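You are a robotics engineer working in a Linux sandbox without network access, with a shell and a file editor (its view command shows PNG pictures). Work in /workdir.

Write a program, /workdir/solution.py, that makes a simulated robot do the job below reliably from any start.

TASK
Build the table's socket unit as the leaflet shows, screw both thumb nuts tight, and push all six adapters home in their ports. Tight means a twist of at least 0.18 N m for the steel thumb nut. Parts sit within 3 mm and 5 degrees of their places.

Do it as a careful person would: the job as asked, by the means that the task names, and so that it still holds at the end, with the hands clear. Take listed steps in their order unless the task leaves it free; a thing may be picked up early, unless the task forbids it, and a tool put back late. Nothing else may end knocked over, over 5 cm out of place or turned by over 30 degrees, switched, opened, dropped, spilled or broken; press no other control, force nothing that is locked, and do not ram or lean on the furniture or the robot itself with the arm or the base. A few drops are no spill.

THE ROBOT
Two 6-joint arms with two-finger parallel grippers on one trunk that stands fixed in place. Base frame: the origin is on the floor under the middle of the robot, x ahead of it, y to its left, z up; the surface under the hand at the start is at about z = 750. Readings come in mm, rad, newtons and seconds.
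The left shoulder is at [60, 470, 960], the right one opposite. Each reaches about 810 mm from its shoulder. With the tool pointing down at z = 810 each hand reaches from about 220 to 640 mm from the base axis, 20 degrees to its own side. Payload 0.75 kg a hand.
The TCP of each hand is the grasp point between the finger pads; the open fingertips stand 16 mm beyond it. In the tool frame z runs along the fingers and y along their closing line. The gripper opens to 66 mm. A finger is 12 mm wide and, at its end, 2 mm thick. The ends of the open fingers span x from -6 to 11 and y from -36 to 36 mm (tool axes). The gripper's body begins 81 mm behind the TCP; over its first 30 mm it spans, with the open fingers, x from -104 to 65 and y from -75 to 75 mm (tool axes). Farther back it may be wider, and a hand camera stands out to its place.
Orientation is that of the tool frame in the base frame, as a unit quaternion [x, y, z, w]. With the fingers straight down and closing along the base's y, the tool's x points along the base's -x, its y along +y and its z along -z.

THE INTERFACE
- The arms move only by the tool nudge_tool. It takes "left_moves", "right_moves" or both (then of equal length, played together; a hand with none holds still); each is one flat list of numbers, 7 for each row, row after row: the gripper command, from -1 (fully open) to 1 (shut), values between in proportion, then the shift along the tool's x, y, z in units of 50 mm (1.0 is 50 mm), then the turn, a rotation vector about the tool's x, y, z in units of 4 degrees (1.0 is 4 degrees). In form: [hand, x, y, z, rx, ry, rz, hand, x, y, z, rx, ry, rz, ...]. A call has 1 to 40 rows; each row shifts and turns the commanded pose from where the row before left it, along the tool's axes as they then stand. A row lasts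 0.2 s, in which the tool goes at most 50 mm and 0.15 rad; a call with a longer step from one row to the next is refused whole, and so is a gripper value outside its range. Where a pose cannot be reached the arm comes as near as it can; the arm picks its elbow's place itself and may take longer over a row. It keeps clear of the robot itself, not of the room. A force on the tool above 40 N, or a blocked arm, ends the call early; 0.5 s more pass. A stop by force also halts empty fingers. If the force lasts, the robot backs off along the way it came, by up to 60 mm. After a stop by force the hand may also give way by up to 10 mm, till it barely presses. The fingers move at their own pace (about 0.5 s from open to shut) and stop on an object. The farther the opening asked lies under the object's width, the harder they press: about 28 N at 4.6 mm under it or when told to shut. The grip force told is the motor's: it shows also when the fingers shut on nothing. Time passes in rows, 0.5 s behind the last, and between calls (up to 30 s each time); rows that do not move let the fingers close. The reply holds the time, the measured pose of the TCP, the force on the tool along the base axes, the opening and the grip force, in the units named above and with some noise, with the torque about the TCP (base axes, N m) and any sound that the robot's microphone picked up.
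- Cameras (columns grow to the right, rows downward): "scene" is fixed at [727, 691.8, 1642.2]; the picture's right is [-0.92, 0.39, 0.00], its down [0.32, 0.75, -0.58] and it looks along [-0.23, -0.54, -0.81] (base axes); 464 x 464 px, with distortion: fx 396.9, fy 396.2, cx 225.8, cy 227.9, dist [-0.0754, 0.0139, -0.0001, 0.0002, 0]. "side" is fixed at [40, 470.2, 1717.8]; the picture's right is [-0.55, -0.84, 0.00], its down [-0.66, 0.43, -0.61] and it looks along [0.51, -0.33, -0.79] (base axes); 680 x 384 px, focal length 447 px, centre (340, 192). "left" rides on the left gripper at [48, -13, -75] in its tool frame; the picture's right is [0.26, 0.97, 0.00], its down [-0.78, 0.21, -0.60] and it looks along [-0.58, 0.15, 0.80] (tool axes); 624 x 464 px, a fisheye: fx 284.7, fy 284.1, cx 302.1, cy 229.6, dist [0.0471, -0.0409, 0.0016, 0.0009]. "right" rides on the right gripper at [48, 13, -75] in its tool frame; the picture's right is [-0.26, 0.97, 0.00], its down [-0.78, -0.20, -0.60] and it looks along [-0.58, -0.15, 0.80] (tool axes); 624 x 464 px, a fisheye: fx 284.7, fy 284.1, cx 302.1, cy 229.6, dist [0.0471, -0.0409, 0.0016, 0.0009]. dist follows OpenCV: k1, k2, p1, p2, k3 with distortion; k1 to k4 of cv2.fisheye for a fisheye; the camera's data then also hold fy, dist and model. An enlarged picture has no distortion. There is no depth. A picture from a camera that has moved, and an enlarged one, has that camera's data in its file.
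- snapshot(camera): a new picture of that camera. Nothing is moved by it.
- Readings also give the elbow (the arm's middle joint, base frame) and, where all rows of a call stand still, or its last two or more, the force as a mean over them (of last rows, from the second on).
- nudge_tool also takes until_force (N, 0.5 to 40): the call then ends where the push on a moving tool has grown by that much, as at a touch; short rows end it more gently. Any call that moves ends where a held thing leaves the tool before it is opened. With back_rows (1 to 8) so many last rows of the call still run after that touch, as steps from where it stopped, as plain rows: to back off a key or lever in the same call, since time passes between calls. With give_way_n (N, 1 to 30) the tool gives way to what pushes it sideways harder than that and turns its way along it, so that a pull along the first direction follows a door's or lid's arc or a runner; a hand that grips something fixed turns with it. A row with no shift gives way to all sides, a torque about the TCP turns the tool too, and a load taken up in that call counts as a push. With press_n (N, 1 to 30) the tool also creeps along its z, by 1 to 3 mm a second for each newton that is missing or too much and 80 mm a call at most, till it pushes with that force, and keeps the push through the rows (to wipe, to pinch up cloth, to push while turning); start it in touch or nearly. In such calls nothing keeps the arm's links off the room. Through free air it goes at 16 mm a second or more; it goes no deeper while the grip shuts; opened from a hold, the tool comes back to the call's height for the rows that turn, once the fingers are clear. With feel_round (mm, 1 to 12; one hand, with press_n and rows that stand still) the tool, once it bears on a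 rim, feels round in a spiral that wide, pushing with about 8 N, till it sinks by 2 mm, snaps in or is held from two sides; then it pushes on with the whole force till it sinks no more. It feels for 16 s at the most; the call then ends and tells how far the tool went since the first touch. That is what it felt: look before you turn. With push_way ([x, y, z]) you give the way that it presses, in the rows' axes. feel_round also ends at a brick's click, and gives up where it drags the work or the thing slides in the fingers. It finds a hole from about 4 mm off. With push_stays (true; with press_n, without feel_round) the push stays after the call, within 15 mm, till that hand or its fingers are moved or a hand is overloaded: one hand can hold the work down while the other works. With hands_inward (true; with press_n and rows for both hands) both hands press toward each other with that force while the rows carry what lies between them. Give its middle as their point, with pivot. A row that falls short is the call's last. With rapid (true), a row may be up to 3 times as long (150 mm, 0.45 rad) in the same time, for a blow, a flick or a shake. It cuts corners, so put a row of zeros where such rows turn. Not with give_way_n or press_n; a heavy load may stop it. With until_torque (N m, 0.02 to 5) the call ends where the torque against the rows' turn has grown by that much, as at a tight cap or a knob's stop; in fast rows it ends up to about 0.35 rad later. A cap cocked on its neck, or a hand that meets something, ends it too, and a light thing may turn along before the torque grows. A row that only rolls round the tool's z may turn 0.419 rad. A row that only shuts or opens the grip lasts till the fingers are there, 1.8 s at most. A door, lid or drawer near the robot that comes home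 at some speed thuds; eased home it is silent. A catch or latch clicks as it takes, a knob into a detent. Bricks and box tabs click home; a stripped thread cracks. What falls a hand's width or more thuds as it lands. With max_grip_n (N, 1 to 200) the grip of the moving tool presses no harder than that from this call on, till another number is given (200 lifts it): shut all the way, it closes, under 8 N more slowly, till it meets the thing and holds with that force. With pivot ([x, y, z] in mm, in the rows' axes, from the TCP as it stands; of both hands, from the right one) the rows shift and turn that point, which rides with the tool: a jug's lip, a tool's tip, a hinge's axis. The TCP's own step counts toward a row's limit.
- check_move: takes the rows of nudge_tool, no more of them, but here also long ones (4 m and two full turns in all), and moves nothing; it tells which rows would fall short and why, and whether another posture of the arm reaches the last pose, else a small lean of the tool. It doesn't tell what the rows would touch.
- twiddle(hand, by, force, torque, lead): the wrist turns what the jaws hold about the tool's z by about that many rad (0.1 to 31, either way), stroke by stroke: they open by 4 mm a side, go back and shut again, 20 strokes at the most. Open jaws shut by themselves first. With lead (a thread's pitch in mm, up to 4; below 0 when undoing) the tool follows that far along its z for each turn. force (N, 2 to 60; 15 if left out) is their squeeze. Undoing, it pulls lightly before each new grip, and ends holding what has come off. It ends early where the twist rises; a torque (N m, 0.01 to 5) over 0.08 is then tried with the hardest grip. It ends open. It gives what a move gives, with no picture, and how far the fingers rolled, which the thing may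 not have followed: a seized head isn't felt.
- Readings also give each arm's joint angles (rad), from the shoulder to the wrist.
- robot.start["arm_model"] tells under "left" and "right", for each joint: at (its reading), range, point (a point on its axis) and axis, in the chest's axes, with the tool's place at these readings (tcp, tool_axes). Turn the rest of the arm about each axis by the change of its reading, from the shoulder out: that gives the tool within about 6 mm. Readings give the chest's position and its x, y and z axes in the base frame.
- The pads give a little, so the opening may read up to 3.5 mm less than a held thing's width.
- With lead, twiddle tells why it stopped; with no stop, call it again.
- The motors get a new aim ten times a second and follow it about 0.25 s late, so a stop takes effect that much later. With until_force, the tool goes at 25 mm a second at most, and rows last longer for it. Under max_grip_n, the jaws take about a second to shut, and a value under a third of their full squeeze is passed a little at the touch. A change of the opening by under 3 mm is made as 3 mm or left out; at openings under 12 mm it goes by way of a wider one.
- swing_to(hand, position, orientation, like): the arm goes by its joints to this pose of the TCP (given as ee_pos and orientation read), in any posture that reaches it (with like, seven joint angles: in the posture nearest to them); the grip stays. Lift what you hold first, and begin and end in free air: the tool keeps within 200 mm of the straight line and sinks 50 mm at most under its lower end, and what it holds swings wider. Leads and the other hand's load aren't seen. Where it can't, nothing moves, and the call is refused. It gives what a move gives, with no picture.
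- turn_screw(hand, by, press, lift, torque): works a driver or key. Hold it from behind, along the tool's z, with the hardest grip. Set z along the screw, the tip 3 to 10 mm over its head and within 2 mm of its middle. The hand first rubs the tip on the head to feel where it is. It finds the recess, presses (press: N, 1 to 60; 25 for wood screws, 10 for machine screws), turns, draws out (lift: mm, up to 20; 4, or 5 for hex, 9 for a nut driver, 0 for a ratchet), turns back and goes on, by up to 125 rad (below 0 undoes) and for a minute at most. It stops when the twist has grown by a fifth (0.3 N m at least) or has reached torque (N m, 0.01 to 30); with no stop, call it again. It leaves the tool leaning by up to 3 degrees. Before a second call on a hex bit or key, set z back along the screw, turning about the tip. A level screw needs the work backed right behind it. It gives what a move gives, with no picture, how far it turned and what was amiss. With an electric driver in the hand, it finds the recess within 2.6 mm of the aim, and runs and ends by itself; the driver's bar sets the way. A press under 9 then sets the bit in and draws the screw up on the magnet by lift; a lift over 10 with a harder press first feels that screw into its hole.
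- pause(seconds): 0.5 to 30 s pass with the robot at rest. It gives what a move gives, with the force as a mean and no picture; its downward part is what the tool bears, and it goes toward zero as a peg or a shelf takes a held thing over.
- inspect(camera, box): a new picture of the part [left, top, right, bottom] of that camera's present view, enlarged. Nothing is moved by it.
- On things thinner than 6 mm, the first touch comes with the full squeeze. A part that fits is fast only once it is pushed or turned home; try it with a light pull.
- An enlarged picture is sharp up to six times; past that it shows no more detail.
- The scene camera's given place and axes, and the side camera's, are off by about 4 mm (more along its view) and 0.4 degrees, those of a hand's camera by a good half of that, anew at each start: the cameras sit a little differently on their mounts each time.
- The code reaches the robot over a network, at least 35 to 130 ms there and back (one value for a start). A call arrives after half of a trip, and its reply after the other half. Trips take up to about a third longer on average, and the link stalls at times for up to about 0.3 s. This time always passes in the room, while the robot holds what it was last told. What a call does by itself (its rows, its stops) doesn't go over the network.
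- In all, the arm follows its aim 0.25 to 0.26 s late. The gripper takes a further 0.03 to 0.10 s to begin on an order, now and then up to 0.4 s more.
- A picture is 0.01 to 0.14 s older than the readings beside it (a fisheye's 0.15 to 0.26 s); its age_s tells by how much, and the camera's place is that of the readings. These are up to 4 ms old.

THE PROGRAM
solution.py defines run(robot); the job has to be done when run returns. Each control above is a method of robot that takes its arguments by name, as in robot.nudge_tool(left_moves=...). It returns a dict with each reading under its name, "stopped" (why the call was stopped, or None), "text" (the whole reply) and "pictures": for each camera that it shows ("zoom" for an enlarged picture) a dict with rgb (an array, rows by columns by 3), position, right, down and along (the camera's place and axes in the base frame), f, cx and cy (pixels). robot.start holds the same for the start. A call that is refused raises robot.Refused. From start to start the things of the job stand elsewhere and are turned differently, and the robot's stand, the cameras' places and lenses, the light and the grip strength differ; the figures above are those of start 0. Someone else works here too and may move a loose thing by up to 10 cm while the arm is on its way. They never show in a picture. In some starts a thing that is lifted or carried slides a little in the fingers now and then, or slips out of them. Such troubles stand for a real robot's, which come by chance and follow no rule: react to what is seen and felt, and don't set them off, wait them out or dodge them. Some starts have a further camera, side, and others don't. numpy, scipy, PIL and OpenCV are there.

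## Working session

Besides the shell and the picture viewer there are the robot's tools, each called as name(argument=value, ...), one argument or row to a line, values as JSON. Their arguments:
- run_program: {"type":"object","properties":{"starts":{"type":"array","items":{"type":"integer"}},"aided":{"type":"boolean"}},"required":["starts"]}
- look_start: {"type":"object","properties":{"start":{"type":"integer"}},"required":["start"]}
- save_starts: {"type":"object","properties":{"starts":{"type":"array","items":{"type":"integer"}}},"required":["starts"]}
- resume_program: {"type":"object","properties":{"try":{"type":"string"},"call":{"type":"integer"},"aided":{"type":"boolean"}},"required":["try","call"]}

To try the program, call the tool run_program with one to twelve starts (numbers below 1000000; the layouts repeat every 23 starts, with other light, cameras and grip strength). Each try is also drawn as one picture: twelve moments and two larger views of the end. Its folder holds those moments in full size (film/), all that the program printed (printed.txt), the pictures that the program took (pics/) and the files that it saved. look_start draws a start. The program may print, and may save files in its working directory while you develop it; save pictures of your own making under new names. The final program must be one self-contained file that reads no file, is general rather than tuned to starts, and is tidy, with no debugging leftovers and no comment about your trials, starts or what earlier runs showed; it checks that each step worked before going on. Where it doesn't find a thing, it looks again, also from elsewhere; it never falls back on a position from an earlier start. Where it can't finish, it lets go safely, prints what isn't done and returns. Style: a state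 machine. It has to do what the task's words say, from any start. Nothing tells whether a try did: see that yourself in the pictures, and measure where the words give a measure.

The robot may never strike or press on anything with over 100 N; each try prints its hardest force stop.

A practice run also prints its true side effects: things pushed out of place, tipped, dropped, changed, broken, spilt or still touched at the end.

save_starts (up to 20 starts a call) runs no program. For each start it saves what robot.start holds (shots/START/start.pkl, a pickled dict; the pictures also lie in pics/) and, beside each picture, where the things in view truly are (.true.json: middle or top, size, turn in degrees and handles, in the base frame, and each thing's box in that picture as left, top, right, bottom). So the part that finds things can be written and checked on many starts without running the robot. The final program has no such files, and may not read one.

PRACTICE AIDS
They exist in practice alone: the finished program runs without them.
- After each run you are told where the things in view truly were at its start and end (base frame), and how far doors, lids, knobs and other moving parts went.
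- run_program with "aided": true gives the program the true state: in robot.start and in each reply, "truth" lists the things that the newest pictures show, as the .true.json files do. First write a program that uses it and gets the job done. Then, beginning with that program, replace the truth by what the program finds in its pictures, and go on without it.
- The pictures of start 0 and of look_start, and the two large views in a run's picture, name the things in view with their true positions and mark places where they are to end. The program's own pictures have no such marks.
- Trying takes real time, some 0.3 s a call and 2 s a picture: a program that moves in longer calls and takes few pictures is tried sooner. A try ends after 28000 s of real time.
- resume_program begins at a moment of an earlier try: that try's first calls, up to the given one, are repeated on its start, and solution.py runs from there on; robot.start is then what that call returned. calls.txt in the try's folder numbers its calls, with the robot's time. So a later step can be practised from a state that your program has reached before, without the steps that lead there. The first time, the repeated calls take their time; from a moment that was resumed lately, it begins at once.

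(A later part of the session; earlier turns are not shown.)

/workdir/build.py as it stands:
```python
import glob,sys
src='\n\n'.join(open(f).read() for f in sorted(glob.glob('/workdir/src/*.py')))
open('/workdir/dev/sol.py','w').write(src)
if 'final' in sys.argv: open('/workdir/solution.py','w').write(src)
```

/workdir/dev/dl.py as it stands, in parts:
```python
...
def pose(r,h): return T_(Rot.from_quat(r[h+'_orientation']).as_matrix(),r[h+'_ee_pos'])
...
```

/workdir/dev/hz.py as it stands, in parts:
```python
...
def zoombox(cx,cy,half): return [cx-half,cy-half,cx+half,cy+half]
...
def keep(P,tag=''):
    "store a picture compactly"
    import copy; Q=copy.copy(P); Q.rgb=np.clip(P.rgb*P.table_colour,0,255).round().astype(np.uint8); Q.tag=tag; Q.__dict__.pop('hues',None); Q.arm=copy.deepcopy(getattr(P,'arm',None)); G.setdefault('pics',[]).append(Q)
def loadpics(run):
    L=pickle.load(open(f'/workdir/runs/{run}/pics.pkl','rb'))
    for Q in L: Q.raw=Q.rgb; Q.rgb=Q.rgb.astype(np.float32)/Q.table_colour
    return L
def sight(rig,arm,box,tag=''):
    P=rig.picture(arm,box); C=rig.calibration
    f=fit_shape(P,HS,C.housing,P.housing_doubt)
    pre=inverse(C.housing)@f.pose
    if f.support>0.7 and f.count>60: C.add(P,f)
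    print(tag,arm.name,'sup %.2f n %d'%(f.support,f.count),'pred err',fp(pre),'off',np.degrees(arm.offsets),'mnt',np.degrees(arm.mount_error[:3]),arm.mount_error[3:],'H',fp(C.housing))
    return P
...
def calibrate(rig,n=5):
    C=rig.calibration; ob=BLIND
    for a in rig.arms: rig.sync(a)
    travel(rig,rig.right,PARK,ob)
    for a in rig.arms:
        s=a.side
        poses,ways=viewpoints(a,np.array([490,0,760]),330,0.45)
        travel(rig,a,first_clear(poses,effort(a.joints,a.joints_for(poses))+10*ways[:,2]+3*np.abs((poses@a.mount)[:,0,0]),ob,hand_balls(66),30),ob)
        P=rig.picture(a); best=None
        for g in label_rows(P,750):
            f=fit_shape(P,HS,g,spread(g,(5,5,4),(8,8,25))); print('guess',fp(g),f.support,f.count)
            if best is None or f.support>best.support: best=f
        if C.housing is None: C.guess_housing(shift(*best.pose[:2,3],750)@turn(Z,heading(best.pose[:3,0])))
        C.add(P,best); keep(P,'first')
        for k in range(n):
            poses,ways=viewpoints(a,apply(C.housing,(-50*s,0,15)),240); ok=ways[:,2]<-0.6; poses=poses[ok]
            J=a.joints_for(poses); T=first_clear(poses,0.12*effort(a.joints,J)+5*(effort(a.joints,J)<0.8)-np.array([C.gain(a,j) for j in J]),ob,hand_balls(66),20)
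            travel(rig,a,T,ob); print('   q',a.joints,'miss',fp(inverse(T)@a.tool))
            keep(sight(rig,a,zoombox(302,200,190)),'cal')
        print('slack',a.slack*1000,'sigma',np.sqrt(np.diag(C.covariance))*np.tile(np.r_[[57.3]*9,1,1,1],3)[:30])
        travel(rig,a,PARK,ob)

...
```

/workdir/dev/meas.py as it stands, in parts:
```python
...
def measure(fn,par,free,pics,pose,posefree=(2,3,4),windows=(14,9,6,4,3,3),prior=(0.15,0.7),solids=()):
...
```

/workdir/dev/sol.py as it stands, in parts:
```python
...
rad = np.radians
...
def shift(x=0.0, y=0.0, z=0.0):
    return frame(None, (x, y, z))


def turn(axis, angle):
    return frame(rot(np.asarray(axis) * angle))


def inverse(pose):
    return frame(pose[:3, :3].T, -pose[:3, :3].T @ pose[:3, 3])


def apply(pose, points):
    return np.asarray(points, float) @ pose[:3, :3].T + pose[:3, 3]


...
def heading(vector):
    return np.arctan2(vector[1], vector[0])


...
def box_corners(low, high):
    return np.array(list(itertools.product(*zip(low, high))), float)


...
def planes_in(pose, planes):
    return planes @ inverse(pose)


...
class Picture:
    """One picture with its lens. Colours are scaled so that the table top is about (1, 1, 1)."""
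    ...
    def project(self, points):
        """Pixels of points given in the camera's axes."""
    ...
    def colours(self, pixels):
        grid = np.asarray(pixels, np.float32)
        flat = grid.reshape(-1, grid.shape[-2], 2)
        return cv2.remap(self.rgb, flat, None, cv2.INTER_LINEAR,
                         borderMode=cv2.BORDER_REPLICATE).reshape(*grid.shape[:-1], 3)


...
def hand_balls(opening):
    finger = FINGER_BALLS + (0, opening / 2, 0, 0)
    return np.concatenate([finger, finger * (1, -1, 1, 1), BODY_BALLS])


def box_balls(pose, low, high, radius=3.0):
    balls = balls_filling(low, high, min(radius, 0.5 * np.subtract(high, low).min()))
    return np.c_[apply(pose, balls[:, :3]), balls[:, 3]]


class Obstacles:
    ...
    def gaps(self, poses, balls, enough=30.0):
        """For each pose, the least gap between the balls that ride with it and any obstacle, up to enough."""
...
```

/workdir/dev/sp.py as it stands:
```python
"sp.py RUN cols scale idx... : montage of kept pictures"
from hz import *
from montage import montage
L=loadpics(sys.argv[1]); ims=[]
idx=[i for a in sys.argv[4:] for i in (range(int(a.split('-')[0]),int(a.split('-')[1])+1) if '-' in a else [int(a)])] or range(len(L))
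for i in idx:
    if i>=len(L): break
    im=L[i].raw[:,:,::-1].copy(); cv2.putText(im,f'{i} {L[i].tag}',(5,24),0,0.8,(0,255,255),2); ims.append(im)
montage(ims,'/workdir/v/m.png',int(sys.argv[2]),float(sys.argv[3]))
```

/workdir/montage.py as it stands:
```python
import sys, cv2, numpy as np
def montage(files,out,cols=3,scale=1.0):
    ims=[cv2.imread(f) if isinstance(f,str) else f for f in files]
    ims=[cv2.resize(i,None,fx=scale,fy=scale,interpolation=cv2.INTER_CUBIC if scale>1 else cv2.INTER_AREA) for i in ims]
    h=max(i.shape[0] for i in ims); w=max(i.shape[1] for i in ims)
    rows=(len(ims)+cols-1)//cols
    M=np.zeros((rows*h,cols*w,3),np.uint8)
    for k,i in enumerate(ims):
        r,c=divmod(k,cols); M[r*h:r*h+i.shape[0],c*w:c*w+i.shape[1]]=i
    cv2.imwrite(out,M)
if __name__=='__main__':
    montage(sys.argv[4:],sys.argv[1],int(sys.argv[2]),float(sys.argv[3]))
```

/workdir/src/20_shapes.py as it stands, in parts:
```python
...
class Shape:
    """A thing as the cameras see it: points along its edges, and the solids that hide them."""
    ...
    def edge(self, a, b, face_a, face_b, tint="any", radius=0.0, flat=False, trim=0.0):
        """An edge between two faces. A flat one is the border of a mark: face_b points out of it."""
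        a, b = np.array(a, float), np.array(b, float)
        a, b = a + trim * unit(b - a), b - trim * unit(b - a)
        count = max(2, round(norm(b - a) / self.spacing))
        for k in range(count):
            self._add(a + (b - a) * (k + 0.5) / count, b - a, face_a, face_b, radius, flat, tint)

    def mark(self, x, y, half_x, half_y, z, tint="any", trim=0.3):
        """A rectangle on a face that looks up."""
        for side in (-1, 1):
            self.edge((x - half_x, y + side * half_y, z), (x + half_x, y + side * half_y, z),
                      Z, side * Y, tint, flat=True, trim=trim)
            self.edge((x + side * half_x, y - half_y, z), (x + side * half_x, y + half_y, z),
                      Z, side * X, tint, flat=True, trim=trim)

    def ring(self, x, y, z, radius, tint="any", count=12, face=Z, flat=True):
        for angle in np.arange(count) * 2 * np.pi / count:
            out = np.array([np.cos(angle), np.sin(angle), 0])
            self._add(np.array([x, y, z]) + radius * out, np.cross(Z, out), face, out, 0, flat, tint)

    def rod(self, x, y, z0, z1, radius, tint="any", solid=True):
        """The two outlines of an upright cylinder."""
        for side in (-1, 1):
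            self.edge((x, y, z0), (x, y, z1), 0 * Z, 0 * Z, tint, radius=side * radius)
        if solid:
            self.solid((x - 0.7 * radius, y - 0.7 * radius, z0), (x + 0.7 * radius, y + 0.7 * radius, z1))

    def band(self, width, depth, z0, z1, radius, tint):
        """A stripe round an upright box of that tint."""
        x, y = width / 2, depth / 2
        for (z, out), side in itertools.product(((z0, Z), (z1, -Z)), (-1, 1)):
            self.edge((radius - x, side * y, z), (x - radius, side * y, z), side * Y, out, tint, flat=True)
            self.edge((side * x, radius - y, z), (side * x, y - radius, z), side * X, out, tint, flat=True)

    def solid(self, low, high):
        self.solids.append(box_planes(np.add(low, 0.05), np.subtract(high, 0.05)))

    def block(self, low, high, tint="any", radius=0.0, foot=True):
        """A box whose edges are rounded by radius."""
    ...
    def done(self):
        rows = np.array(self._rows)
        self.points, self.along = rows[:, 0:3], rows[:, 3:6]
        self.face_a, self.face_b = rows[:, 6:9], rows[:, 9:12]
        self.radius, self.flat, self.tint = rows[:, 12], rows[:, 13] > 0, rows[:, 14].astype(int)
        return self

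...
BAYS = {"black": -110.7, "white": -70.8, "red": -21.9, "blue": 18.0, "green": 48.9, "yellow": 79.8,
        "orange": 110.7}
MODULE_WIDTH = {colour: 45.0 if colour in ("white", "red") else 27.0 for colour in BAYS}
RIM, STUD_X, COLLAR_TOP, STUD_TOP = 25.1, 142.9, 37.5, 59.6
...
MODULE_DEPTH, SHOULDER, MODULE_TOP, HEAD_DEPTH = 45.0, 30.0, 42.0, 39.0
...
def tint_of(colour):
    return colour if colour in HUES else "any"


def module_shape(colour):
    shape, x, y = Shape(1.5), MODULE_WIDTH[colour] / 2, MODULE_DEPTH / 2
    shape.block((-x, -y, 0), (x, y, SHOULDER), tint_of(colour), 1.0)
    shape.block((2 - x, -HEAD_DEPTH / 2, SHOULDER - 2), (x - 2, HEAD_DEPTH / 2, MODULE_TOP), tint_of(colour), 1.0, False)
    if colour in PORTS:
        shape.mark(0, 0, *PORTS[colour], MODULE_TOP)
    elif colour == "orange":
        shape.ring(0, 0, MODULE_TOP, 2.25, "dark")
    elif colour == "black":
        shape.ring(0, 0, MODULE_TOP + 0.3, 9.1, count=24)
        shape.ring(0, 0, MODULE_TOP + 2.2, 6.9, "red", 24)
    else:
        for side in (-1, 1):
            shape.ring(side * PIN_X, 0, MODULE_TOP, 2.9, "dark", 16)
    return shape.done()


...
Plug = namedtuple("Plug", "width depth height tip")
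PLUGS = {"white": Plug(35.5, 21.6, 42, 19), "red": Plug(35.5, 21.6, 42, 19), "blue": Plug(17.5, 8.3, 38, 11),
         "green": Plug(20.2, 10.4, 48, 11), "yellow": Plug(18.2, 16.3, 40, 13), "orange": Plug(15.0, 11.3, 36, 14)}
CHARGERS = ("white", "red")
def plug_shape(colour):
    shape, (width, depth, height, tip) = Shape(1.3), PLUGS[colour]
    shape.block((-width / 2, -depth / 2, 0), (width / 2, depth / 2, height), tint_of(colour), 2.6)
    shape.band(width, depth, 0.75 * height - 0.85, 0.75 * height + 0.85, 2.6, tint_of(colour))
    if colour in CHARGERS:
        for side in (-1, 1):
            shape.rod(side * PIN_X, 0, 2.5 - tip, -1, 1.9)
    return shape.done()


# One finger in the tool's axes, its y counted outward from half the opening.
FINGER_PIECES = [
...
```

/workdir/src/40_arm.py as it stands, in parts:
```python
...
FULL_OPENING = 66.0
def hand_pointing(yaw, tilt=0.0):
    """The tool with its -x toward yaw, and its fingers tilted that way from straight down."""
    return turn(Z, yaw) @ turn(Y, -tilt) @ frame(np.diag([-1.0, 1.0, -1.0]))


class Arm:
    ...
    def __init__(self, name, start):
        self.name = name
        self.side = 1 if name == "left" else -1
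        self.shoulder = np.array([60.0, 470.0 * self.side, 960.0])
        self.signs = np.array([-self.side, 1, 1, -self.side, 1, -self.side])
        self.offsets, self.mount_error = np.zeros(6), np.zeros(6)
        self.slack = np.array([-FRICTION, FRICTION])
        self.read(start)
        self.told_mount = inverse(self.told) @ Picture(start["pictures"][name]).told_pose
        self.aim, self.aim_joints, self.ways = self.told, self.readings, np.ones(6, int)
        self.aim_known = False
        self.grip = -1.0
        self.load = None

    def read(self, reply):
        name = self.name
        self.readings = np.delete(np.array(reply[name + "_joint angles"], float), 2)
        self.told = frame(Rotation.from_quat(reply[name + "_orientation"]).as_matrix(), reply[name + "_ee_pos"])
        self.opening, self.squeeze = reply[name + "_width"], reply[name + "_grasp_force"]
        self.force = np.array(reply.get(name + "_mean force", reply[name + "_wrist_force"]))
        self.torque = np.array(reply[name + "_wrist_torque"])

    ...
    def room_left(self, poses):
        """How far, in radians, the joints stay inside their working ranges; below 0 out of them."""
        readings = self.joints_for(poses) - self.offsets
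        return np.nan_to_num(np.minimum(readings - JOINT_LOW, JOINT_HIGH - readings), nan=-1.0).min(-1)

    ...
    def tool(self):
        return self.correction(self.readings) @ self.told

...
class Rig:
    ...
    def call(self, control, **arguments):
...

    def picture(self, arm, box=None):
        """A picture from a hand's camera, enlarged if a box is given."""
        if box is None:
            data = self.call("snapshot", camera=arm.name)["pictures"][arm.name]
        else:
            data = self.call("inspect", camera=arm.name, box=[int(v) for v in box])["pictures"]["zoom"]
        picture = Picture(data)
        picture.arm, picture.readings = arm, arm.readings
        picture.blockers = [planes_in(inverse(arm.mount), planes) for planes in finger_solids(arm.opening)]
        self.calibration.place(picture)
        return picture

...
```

View /workdir/v/m.png

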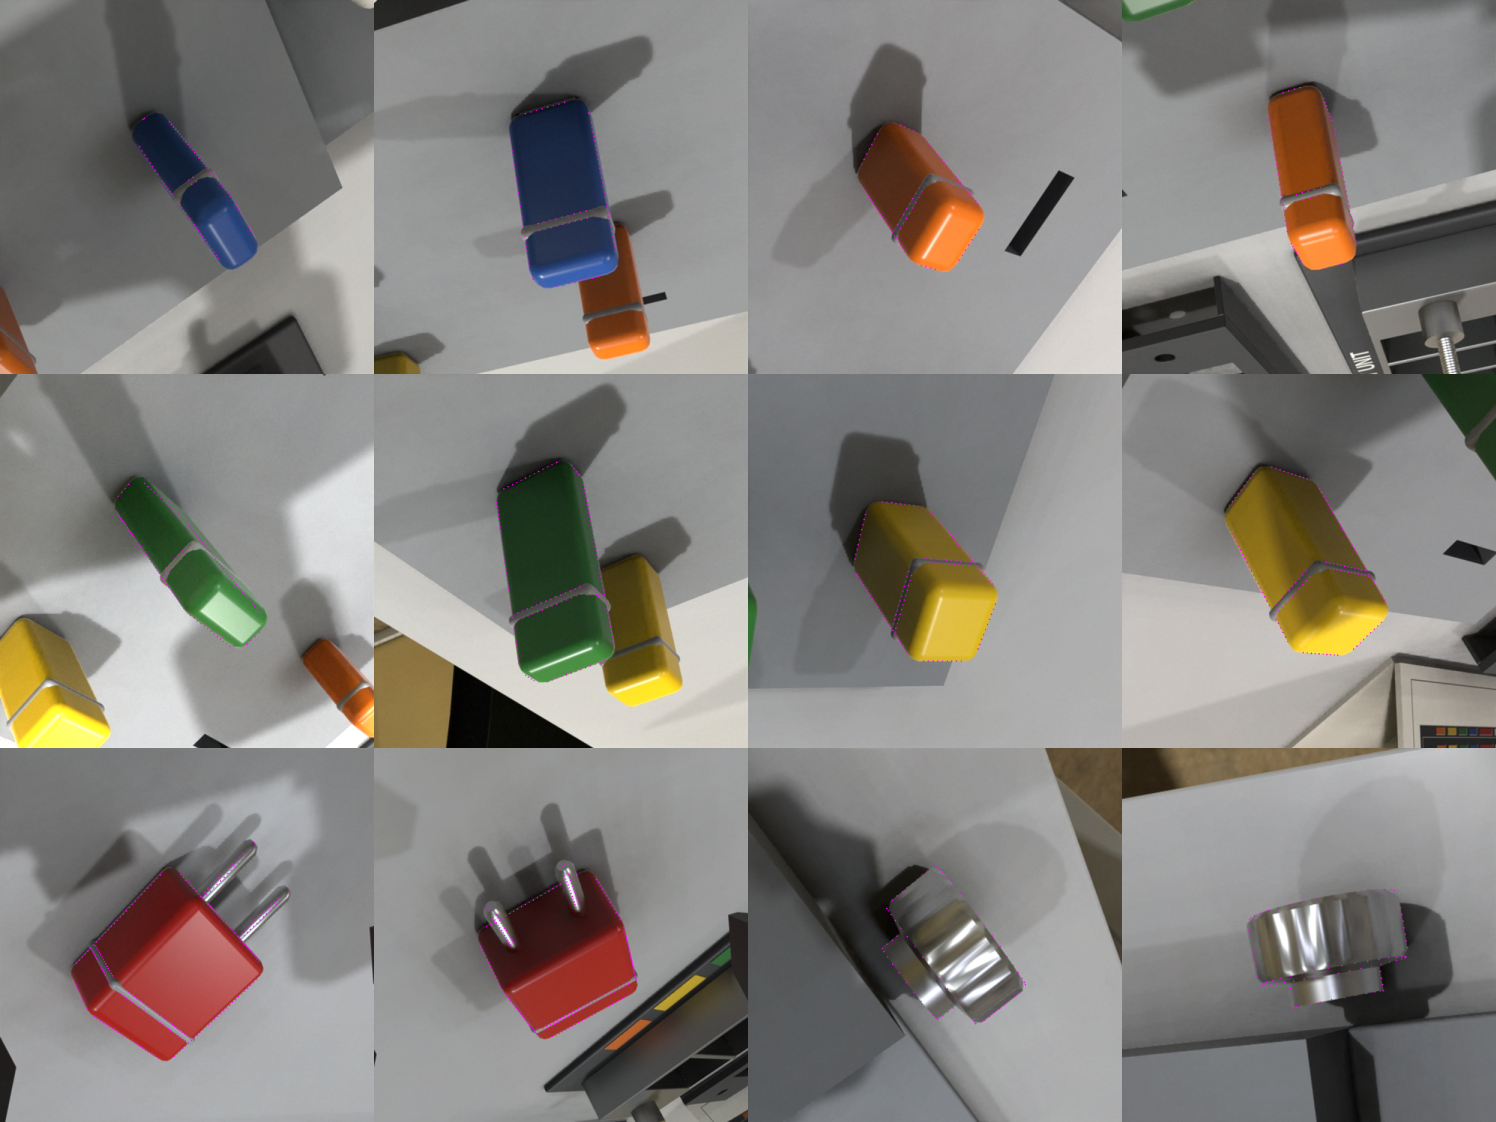

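```bash
cd /workdir
python3 - <<'E'
s=open('src/20_shapes.py').read()
s=s.replace("tint_of(colour), 1.0)","tint_of(colour), 1.8)").replace("tint_of(colour), 1.0, False)","tint_of(colour), 1.8, False)")
s=s.replace('''PLUGS = {"white": Plug(35.5, 21.6, 42, 19), "red": Plug(35.5, 21.6, 42, 19), "blue": Plug(17.5, 8.3, 38, 11),
         "green": Plug(20.2, 10.4, 48, 11), "yellow": Plug(18.2, 16.3, 40, 13), "orange": Plug(15.0, 11.3, 36, 14)}''','''PLUGS = {"white": Plug(36, 22, 42, 19), "red": Plug(36, 22, 42, 19), "blue": Plug(18, 9, 40, 9),
         "green": Plug(21, 11, 50, 9), "yellow": Plug(19, 17, 40, 13), "orange": Plug(16, 12, 36, 14)}''')
s=s.replace("tint_of(colour), 2.6)","tint_of(colour), 3.0)").replace("shape.band(width, depth, 0.75 * height - 0.85, 0.75 * height + 0.85, 2.6, tint_of(colour))","shape.band(width + 0.3, depth + 0.3, 0.74 * height - 0.85, 0.74 * height + 0.85, 3.0, tint_of(colour))")
s=s.replace('''# One finger in''','''# A thumb nut's axes: origin in the middle of its hub's underside, z up through the head.
NUT_RADIUS, NUT_HEIGHT, HUB_RADIUS, HUB_HEIGHT, BORE = 13.0, 16.0, 7.8, 4.5, 3.2


def nut_shape():
    shape = Shape(1.2)
    shape.rod(0, 0, HUB_HEIGHT + 1.5, NUT_HEIGHT - 1.5, NUT_RADIUS - 0.2)
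    shape.rod(0, 0, 0.5, HUB_HEIGHT - 0.5, HUB_RADIUS)
    shape.ring(0, 0, NUT_HEIGHT, BORE, "dark", 28)
    shape.ring(0, 0, NUT_HEIGHT - 0.5, NUT_RADIUS - 0.6, count=36, flat=False)
    shape.ring(0, 0, HUB_HEIGHT + 0.5, NUT_RADIUS - 0.6, count=36, face=-Z, flat=False)
    shape.ring(0, 0, 0, HUB_RADIUS, count=20, face=-Z, flat=False)
    shape.boxes.append((np.array([-12.0, -12.0, 0.0]), np.array([12.0, 12.0, NUT_HEIGHT])))
    return shape.done()


# The hood's axes: like the housing's, with the origin at the level of its lower edges.
HOOD_X, HOOD_Y, HOOD_TOP, HOOD_ROOF, HOOD_WALL = 156.6, 29.5, 20.7, 4.5, 2.3


def hood_shape():
    shape = Shape(3.0)
    shape.block((-HOOD_X, -HOOD_Y, HOOD_TOP - HOOD_ROOF), (HOOD_X, HOOD_Y, HOOD_TOP), foot=False)
    for side in (-1, 1):
        shape.edge((-HOOD_X, side * HOOD_Y, 0), (HOOD_X, side * HOOD_Y, 0), side * Y, -Z, "dark")
        shape.ring(side * STUD_X, 0, HOOD_TOP, 4.0, count=16)
    for colour, x in BAYS.items():
        shape.mark(x, 0, MODULE_WIDTH[colour] / 2 - 1, HEAD_DEPTH / 2 + 1, HOOD_TOP)
    shape.solids = []
    shape.solid((-HOOD_X, -HOOD_Y, 0), (HOOD_X, HOOD_Y, HOOD_TOP))
    shape.boxes = [(np.array([-HOOD_X, -HOOD_Y, 0]), np.array([HOOD_X, HOOD_Y, HOOD_TOP]))]
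    return shape.done()


# One finger in''')
open('src/20_shapes.py','w').write(s)
s=open('src/40_arm.py').read()
s=s.replace('''        self.told_mount = inverse(self.told) @ Picture(start["pictures"][name]).told_pose
''','''        self.camera = Picture(start["pictures"][name])
        self.told_mount = inverse(self.told) @ self.camera.told_pose
''')
s=s.replace('''    def picture(self, arm, box=None):
        """A picture from a hand's camera, enlarged if a box is given."""
        if box is None:
            data = self.call("snapshot", camera=arm.name)["pictures"][arm.name]
        else:
            data = self.call("inspect", camera=arm.name, box=[int(v) for v in box])["pictures"]["zoom"]
''','''    def picture(self, arm, points=None, widest=200):
        """A picture from a hand's camera; if points are given, enlarged round them."""
        if points is None:
            data = self.call("snapshot", camera=arm.name)["pictures"][arm.name]
        else:
            pixels = arm.camera.project(apply(inverse(arm.tool @ arm.mount), points))
            low, high = pixels.min(0), pixels.max(0)
            half = np.clip((high - low).max() / 2 + 14, 54, widest)
            middle = np.clip((low + high) / 2, half, arm.camera.size - half)
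            box = [int(v) for v in (*middle - half, *middle + half)]
            data = self.call("inspect", camera=arm.name, box=box)["pictures"]["zoom"]
''')
open('src/40_arm.py','w').write(s)
s=open('dev/hz.py').read()
s=s.replace("keep(sight(rig,a,zoombox(302,200,190)),'cal')","keep(sight(rig,a,apply(C.housing,box_corners((-165,-45,0),(165,45,30)))),'cal')")
s=s.replace("Q.arm=copy.deepcopy(getattr(P,'arm',None));","Q.arm=copy.copy(getattr(P,'arm',None)); Q.arm.camera=None;")
open('dev/hz.py','w').write(s)
E
cat > src/55_things.py <<'E'
# ---------------------------------------------------------------- the parts, and ways to hold them

PAD = 10.0
HALF_TURN = turn(Z, np.pi)
Grasp = namedtuple("Grasp", "pose width cost")
Grasp.__doc__ = "The tool's pose in a part's axes, the width between the fingers, and how poor a hold it is."


def pinch(point, yaw, tilt):
    """The tool with its pads on a point of a part."""
    return shift(*point) @ hand_pointing(rad(yaw), rad(tilt)) @ shift(z=-PAD)


def module_grasps(colour):
    grasps = []
    for yaw, tilt in itertools.product((0, 90, 180, 270), range(-55, 56, 5)):
        width = HEAD_DEPTH if yaw % 180 == 0 else MODULE_WIDTH[colour] - 4
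        z = SHOULDER + 1.5 + 6 * np.cos(rad(tilt)) + 6 * abs(np.sin(rad(tilt)))
        along = -np.tan(rad(tilt)) * (z - (SHOULDER + MODULE_TOP) / 2 - 1)
        point = (-along * np.cos(rad(yaw)), -along * np.sin(rad(yaw)), z)
        grasps.append(Grasp(pinch(point, yaw, tilt), width, (tilt / 45) ** 2))
    return grasps


def plug_grasps(colour):
    width, depth, height, _ = PLUGS[colour]
    grasps = []
    for yaw, tilt, part in itertools.product((0, 90, 180, 270), range(-130, 131, 5), (0.5, 0.72)):
        thin = yaw % 180 == 0
        if abs(tilt) <= 65 or not thin:
            grasps.append(Grasp(pinch((0, 0, part * height), yaw, tilt), depth if thin else width,
                                (min(abs(tilt), 65) / 55) ** 2 + 0.3 * (part > 0.6) + 0.2 * (not thin)))
    return grasps


def nut_grasps():
    return [Grasp(pinch((0, 0, 10), yaw, tilt), 2 * NUT_RADIUS, (min(abs(tilt), 60) / 40) ** 2)
            for yaw, tilt in itertools.product(range(0, 360, 15), range(-50, 51, 10))]


class Part:
    """One thing to be built in. Its pose is None till it is found."""

    def __init__(self, kind, colour, shape, grasps):
        self.kind, self.colour, self.shape, self.grasps = kind, colour, shape, grasps
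        self.name = f"{colour} {kind}"
        self.boxes = list(shape.boxes)
        if kind == "plug":
            width, depth, _, tip = PLUGS[colour]
            self.boxes.append((np.array([-0.35 * width, -0.25 * depth, -tip]), np.array([0.35 * width, 0.25 * depth, 0])))
        self.corners = np.concatenate([box_corners(low, high) for low, high in self.boxes])
        self.middle = (shape.boxes[0][0] + shape.boxes[-1][1]) / 2
        self.balls = np.concatenate([box_balls(np.eye(4), low, high, 7.0 if kind == "hood" else 4.0)
                                     for low, high in self.boxes])
        self.pose = None
        self.done = False

    def placed_boxes(self):
        return [(self.pose, low, high) for low, high in self.boxes]

    def solids(self):
        return [planes_in(self.pose, planes) for planes in self.shape.solids]


def all_parts():
    """The parts in the leaflet's order."""
    return ([Part("module", colour, module_shape(colour), module_grasps(colour)) for colour in BAYS]
            + [Part("hood", "grey", hood_shape(), [])]
            + [Part("nut", place, nut_shape(), nut_grasps()) for place in ("first", "second")]
            + [Part("plug", colour, plug_shape(colour), plug_grasps(colour)) for colour in PLUGS])
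E
cat > src/60_plan.py <<'E'
# ---------------------------------------------------------------- planning how a part gets to its place

HOVER, LIFT = 50.0, 45.0
Step = namedtuple("Step", "arm grasp goal last")
Step.__doc__ = "One carry: the arm, its grasp, the part's pose afterwards, and whether that is its final place."


def ways_in_and_out(tools):
    """For each tool pose: itself, backed off along the fingers, and lifted."""
    backed = [tools @ shift(z=-distance) for distance in (0, 12, 28, HOVER)]
    lifted = [shift(z=height) @ tools for height in (15, LIFT)]
    return np.stack(backed + lifted, 1)


def finger_room(obstacles, tool, width, plays):
    """The best play for each finger beside a part, and the gap that the hand then has on its way."""
    poses = ways_in_and_out(tool[None])[0]
    lifted = obstacles.gaps(poses[4:], hand_balls(width), 12).min()
    best = (-np.inf, plays[0])
    for play in plays:
        if play > best[0]:
            gap = obstacles.gaps(poses[:4], hand_balls(min(width + 2 * play, FULL_OPENING)), 12).min()
            best = max(best, (min(gap, play, lifted), play))
    return best[1], best[0]


class Stance:
    """What each grasp costs an arm on a part in one pose. Gaps are worked out when they are asked for."""

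    def __init__(self, arm, grasps, pose, obstacles, plays=(11.0, 7.0, 4.0)):
        self.arm, self.grasps, self.pose, self.obstacles, self.plays = arm, grasps, pose, obstacles, plays
        self.tools = pose @ np.array([grasp.pose for grasp in grasps])
        room = arm.room_left(ways_in_and_out(self.tools)).min(1)
        slope = np.degrees(np.arccos(np.clip(-self.tools[:, 2, 2], -1, 1)))
        self.costs = np.where((room > 0) & (slope < 66), 1.5 * np.exp(-room / 0.1) + (slope / 60) ** 4, np.inf)
        self.checked = ~np.isfinite(self.costs)

    def check(self, index):
        """Adds the cost of a tight gap; tells whether that had been done before."""
        if self.checked[index]:
            return True
        _, gap = finger_room(self.obstacles, self.tools[index], self.grasps[index].width, self.plays)
        self.costs[index] += 6 * np.exp(-gap / 1.5) if gap > 0.6 else np.inf
        self.checked[index] = True
        return False


def plan_carries(part, arms, goals, spots, obstacles, goal_obstacles, most=3):
    """The cheapest chain of carries from where the part lies to one of the goals, by way of the spots."""
    own = np.array([grasp.cost for grasp in part.grasps])
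    starts = [Stance(arm, part.grasps, part.pose, obstacles) for arm in arms]
    ends = [[Stance(arm, part.grasps, goal, goal_obstacles, (2.5,)) for arm in arms] for goal in goals]
    stops = [[Stance(arm, part.grasps, spot, obstacles) for arm in arms] for spot in spots]

    def table(places):
        return np.array([[stance.costs for stance in place] for place in places])

    def hops(first, second, weight):
        costs = (table(first)[:, None] + table(second)[None] + weight * own + 4.0).reshape(len(first), len(second), -1)
        return costs.min(2), costs.argmin(2)

    for count in range(1, most + 1):
        while spots or count == 1:
            layers = [[starts]] + [stops] * (count - 1) + [ends]
            total, trail = np.zeros(1), []
            for k in range(count):
                costs, choices = hops(layers[k], layers[k + 1], 1.0 if k == count - 1 else 0.3)
                sums = total[:, None] + costs
                total = sums.min(0)
                trail.append((sums.argmin(0), choices))
            if not total.min() < 4.0 * count + (6.0 if count < most else 30.0):
                break
            place, steps, sure = int(total.argmin()), [], True
            for k in reversed(range(count)):
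                before = trail[k][0][place]
                side, index = divmod(int(trail[k][1][before, place]), len(own))
                source, target = layers[k][before][side], layers[k + 1][place][side]
                sure &= source.check(index) & target.check(index)
                steps.insert(0, Step(arms[side], part.grasps[index], target.pose, k == count - 1))
                place = before
            if sure:
                return steps
    return None
E
python3 build.py; cd dev; cat > world.py <<'E'
"true layouts as Parts, for planning tests and aided experiments"
from hz import *
import json
def truth_list(i):
    seen={}
    for f in glob.glob(f'/workdir/shots/{i}/pics/*.true.json'):
        for t in json.load(open(f))['things']: seen[(t['name'],tuple(t['centre']))]=t
    return list(seen.values())
NAMES={'switch module':'black module','data module':'blue module','video module':'green module','network module':'yellow module','audio module':'orange module','memory stick':'blue plug','video receiver':'green plug','network adapter':'yellow plug','audio receiver':'orange plug','socket hood':'grey hood'}
def true_pose(t,p):
    c=np.array(t['centre']); R=turn(Z,rad(t['yaw']))@turn(X,rad(t['tilt']))
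    lo=p.corners.min(0); hi=p.corners.max(0)
    if p.name=='black module': hi=hi+[0,0,3]
    return shift(*c)@R@shift(*-(lo+hi)/2)
def true_parts(things):
    parts={p.name:p for p in all_parts()}
    mains=sorted([t for t in things if t['name']=='mains module'],key=lambda t:t['centre'][0]+(0 if t['foot_top_z'][0]>753 else 1000)); ch=[t for t in things if t['name']=='charger']; nuts=sorted([t for t in things if 'nut' in t['name']],key=lambda t:-t['centre'][2])
    for t in things:
        if t['name'] in NAMES: p=parts[NAMES[t['name']]]; p.pose=true_pose(t,p)
    for ts,ns in((mains,('white module','red module')),(ch,('white plug','red plug')),(nuts,('first nut','second nut'))):
        for t,n in zip(ts,ns): parts[n].pose=true_pose(t,parts[n])
    return parts
def true_housing(parts):
    w=parts['white module'].pose[:3,3]; h=parts['grey hood'].pose[:3,3]
    y0=min((-100,-50,0,50,100),key=lambda y:abs(y+5-h[1])); return shift(510 if h[0]<640 else 560,y0,750)@turn(Z,-np.pi/2)
if __name__=='__main__':
    for i in range(23):
        T=truth_list(i); P=true_parts(T); H=true_housing(P)
        print(i,len(T),H[:2,3],'hood',P['grey hood'].pose[:2,3],'white',P['white module'].pose[:2,3],round(np.degrees(heading(P['white module'].pose[:3,0]))),'blueA',P['blue plug'].pose[:2,3] if P['blue plug'].pose is not None else None,[(t['centre'],t['yaw'],t['tilt']) for t in T if t['name']=='charger' and abs(t['centre'][2]-761)>0])
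E
python3 world.py
```

```text
0 16 [510.  50.] hood [610.  58.] white [420. 395.] -90 blueA [ 500. -205.] []
1 16 [ 510. -100.] hood [616. -76.] white [420. 245.] -90 blueA [ 500. -355.] [([367.0, -481.0, 765.0], 9.0, 90)]
2 16 [510. 100.] hood [613. 101.] white [420. 445.] -90 blueA [ 483. -167.] [([411.0, -196.0, 769.0], 119.0, 90)]
3 16 [510.   0.] hood [612. -12.] white [420. 345.] -90 blueA [ 504. -258.] []
4 16 [ 560. -100.] hood [669. -75.] white [470. 245.] -90 blueA [ 550. -355.] [([423.0, -313.0, 766.0], -2.0, 90)]
5 16 [510.   0.] hood [618.   0.] white [420. 345.] -90 blueA [ 505. -262.] [([562.0, -176.0, 771.0], -179.0, 90)]
6 16 [510.   0.] hood [615.   0.] white [420. 345.] -90 blueA [ 501. -269.] []
7 16 [510.   0.] hood [610.  -1.] white [420. 345.] -90 blueA [ 500. -255.] [([579.0, -183.0, 767.0], -178.0, 59)]
8 16 [510.   0.] hood [616.  11.] white [420. 345.] -90 blueA [ 476. -245.] [([440.0, -411.0, 764.0], -120.0, 85)]
9 16 [ 510. -100.] hood [ 615. -100.] white [420. 245.] -90 blueA [ 495. -364.] [([381.0, -322.0, 770.0], -103.0, 109)]
10 16 [510.   0.] hood [623.  10.] white [430. 356.] -99 blueA [ 497. -259.] [([450.0, -417.0, 764.0], -151.0, 81), ([378.0, -259.0, 768.0], -100.0, 103)]
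11 16 [510.   0.] hood [623.   6.] white [414. 358.] -93 blueA [ 481. -243.] [([376.0, -201.0, 768.0], 167.0, 101)]
12 16 [510. 100.] hood [617. 101.] white [420. 445.] -90 blueA [ 500. -155.] [([395.0, -79.0, 763.0], 24.0, 77)]
13 16 [510.   0.] hood [608.   5.] white [420. 345.] -90 blueA [ 500. -255.] [([391.0, -385.0, 769.0], 59.0, 90)]
14 16 [560. 100.] hood [665. 100.] white [470. 445.] -90 blueA [ 550. -155.] []
15 16 [510. -50.] hood [607. -64.] white [420. 295.] -90 blueA [ 500. -305.] []
16 16 [510.   0.] hood [615.   0.] white [420. 345.] -90 blueA [ 500. -255.] []
17 16 [510.   0.] hood [621.  13.] white [420. 345.] -90 blueA [ 500. -255.] []
18 16 [510.   0.] hood [621.  30.] white [420. 345.] -90 blueA [ 500. -255.] []
19 16 [510.   0.] hood [615.   0.] white [420. 345.] -90 blueA [ 500. -255.] []
20 16 [510. -50.] hood [625. -51.] white [420. 295.] -90 blueA [ 503. -301.] [([398.0, -300.0, 769.0], -165.0, 90), ([383.0, -449.0, 765.0], -178.0, 71)]
21 16 [510.   0.] hood [613.   5.] white [420. 345.] -90 blueA [ 500. -255.] []
22 16 [510.   0.] hood [615.   0.] white [420. 345.] -90 blueA [ 500. -255.] [([373.0, -393.0, 766.0], -178.0, 90)]
```

```bash
cd /workdir/dev; cat >> dv.py <<'E'
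def rectify(P,F,xr,yr,step=1.0,grid=50,gain=150):
    "view of the plane z=0 of frame F; image right = F x, up = F y"
    xs,ys=np.meshgrid(np.arange(xr[0],xr[1],step),np.arange(yr[1],yr[0],-step))
    im=np.clip(P.colours(P.pixels(apply(F,np.stack([xs,ys,0*xs],-1))))[:,:,::-1]*gain,0,255).astype(np.uint8).copy()
    if grid:
        for x in range(int(np.ceil(xr[0]/grid))*grid,int(xr[1]),grid):
            cv2.putText(im,str(x),(int((x-xr[0])/step)+2,12),0,.4,(0,255,255),1); im[::4,int((x-xr[0])/step)]=(0,255,255)
        for y in range(int(np.ceil(yr[0]/grid))*grid,int(yr[1]),grid):
            r=min(len(im)-1,int((yr[1]-y)/step)); cv2.putText(im,str(y),(2,r-2),0,.4,(0,255,255),1); im[r,::4]=(0,255,255)
    return im
E
python3 - <<'E'
from hz import *
from dv import rectify
from montage import montage
L=loadpics('012_start2'); R=turn(Z,-np.pi/2)
ims=[rectify(L[15],shift(421,444.5,760)@R,(-110,190),(-70,250),.6),rectify(L[14],shift(421,444.5,760)@R,(-110,190),(-70,250),.6),
 rectify(L[41],shift(480,-168,774)@turn(Z,rad(-88)),(-110,190),(-150,170),.6),rectify(L[41],shift(480,-168,758)@turn(Z,rad(-88)),(-110,190),(-150,170),.6),
 rectify(L[43],shift(514,99,750)@R,(-300,300),(-100,540),1.2),rectify(L[43],shift(514,99,750)@R@shift(y=150)@turn(X,rad(75)),(-300,300),(-100,540),1.2)]
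montage(ims,'/workdir/v/m.png',3,1)
E
```

```text
(no output)
```

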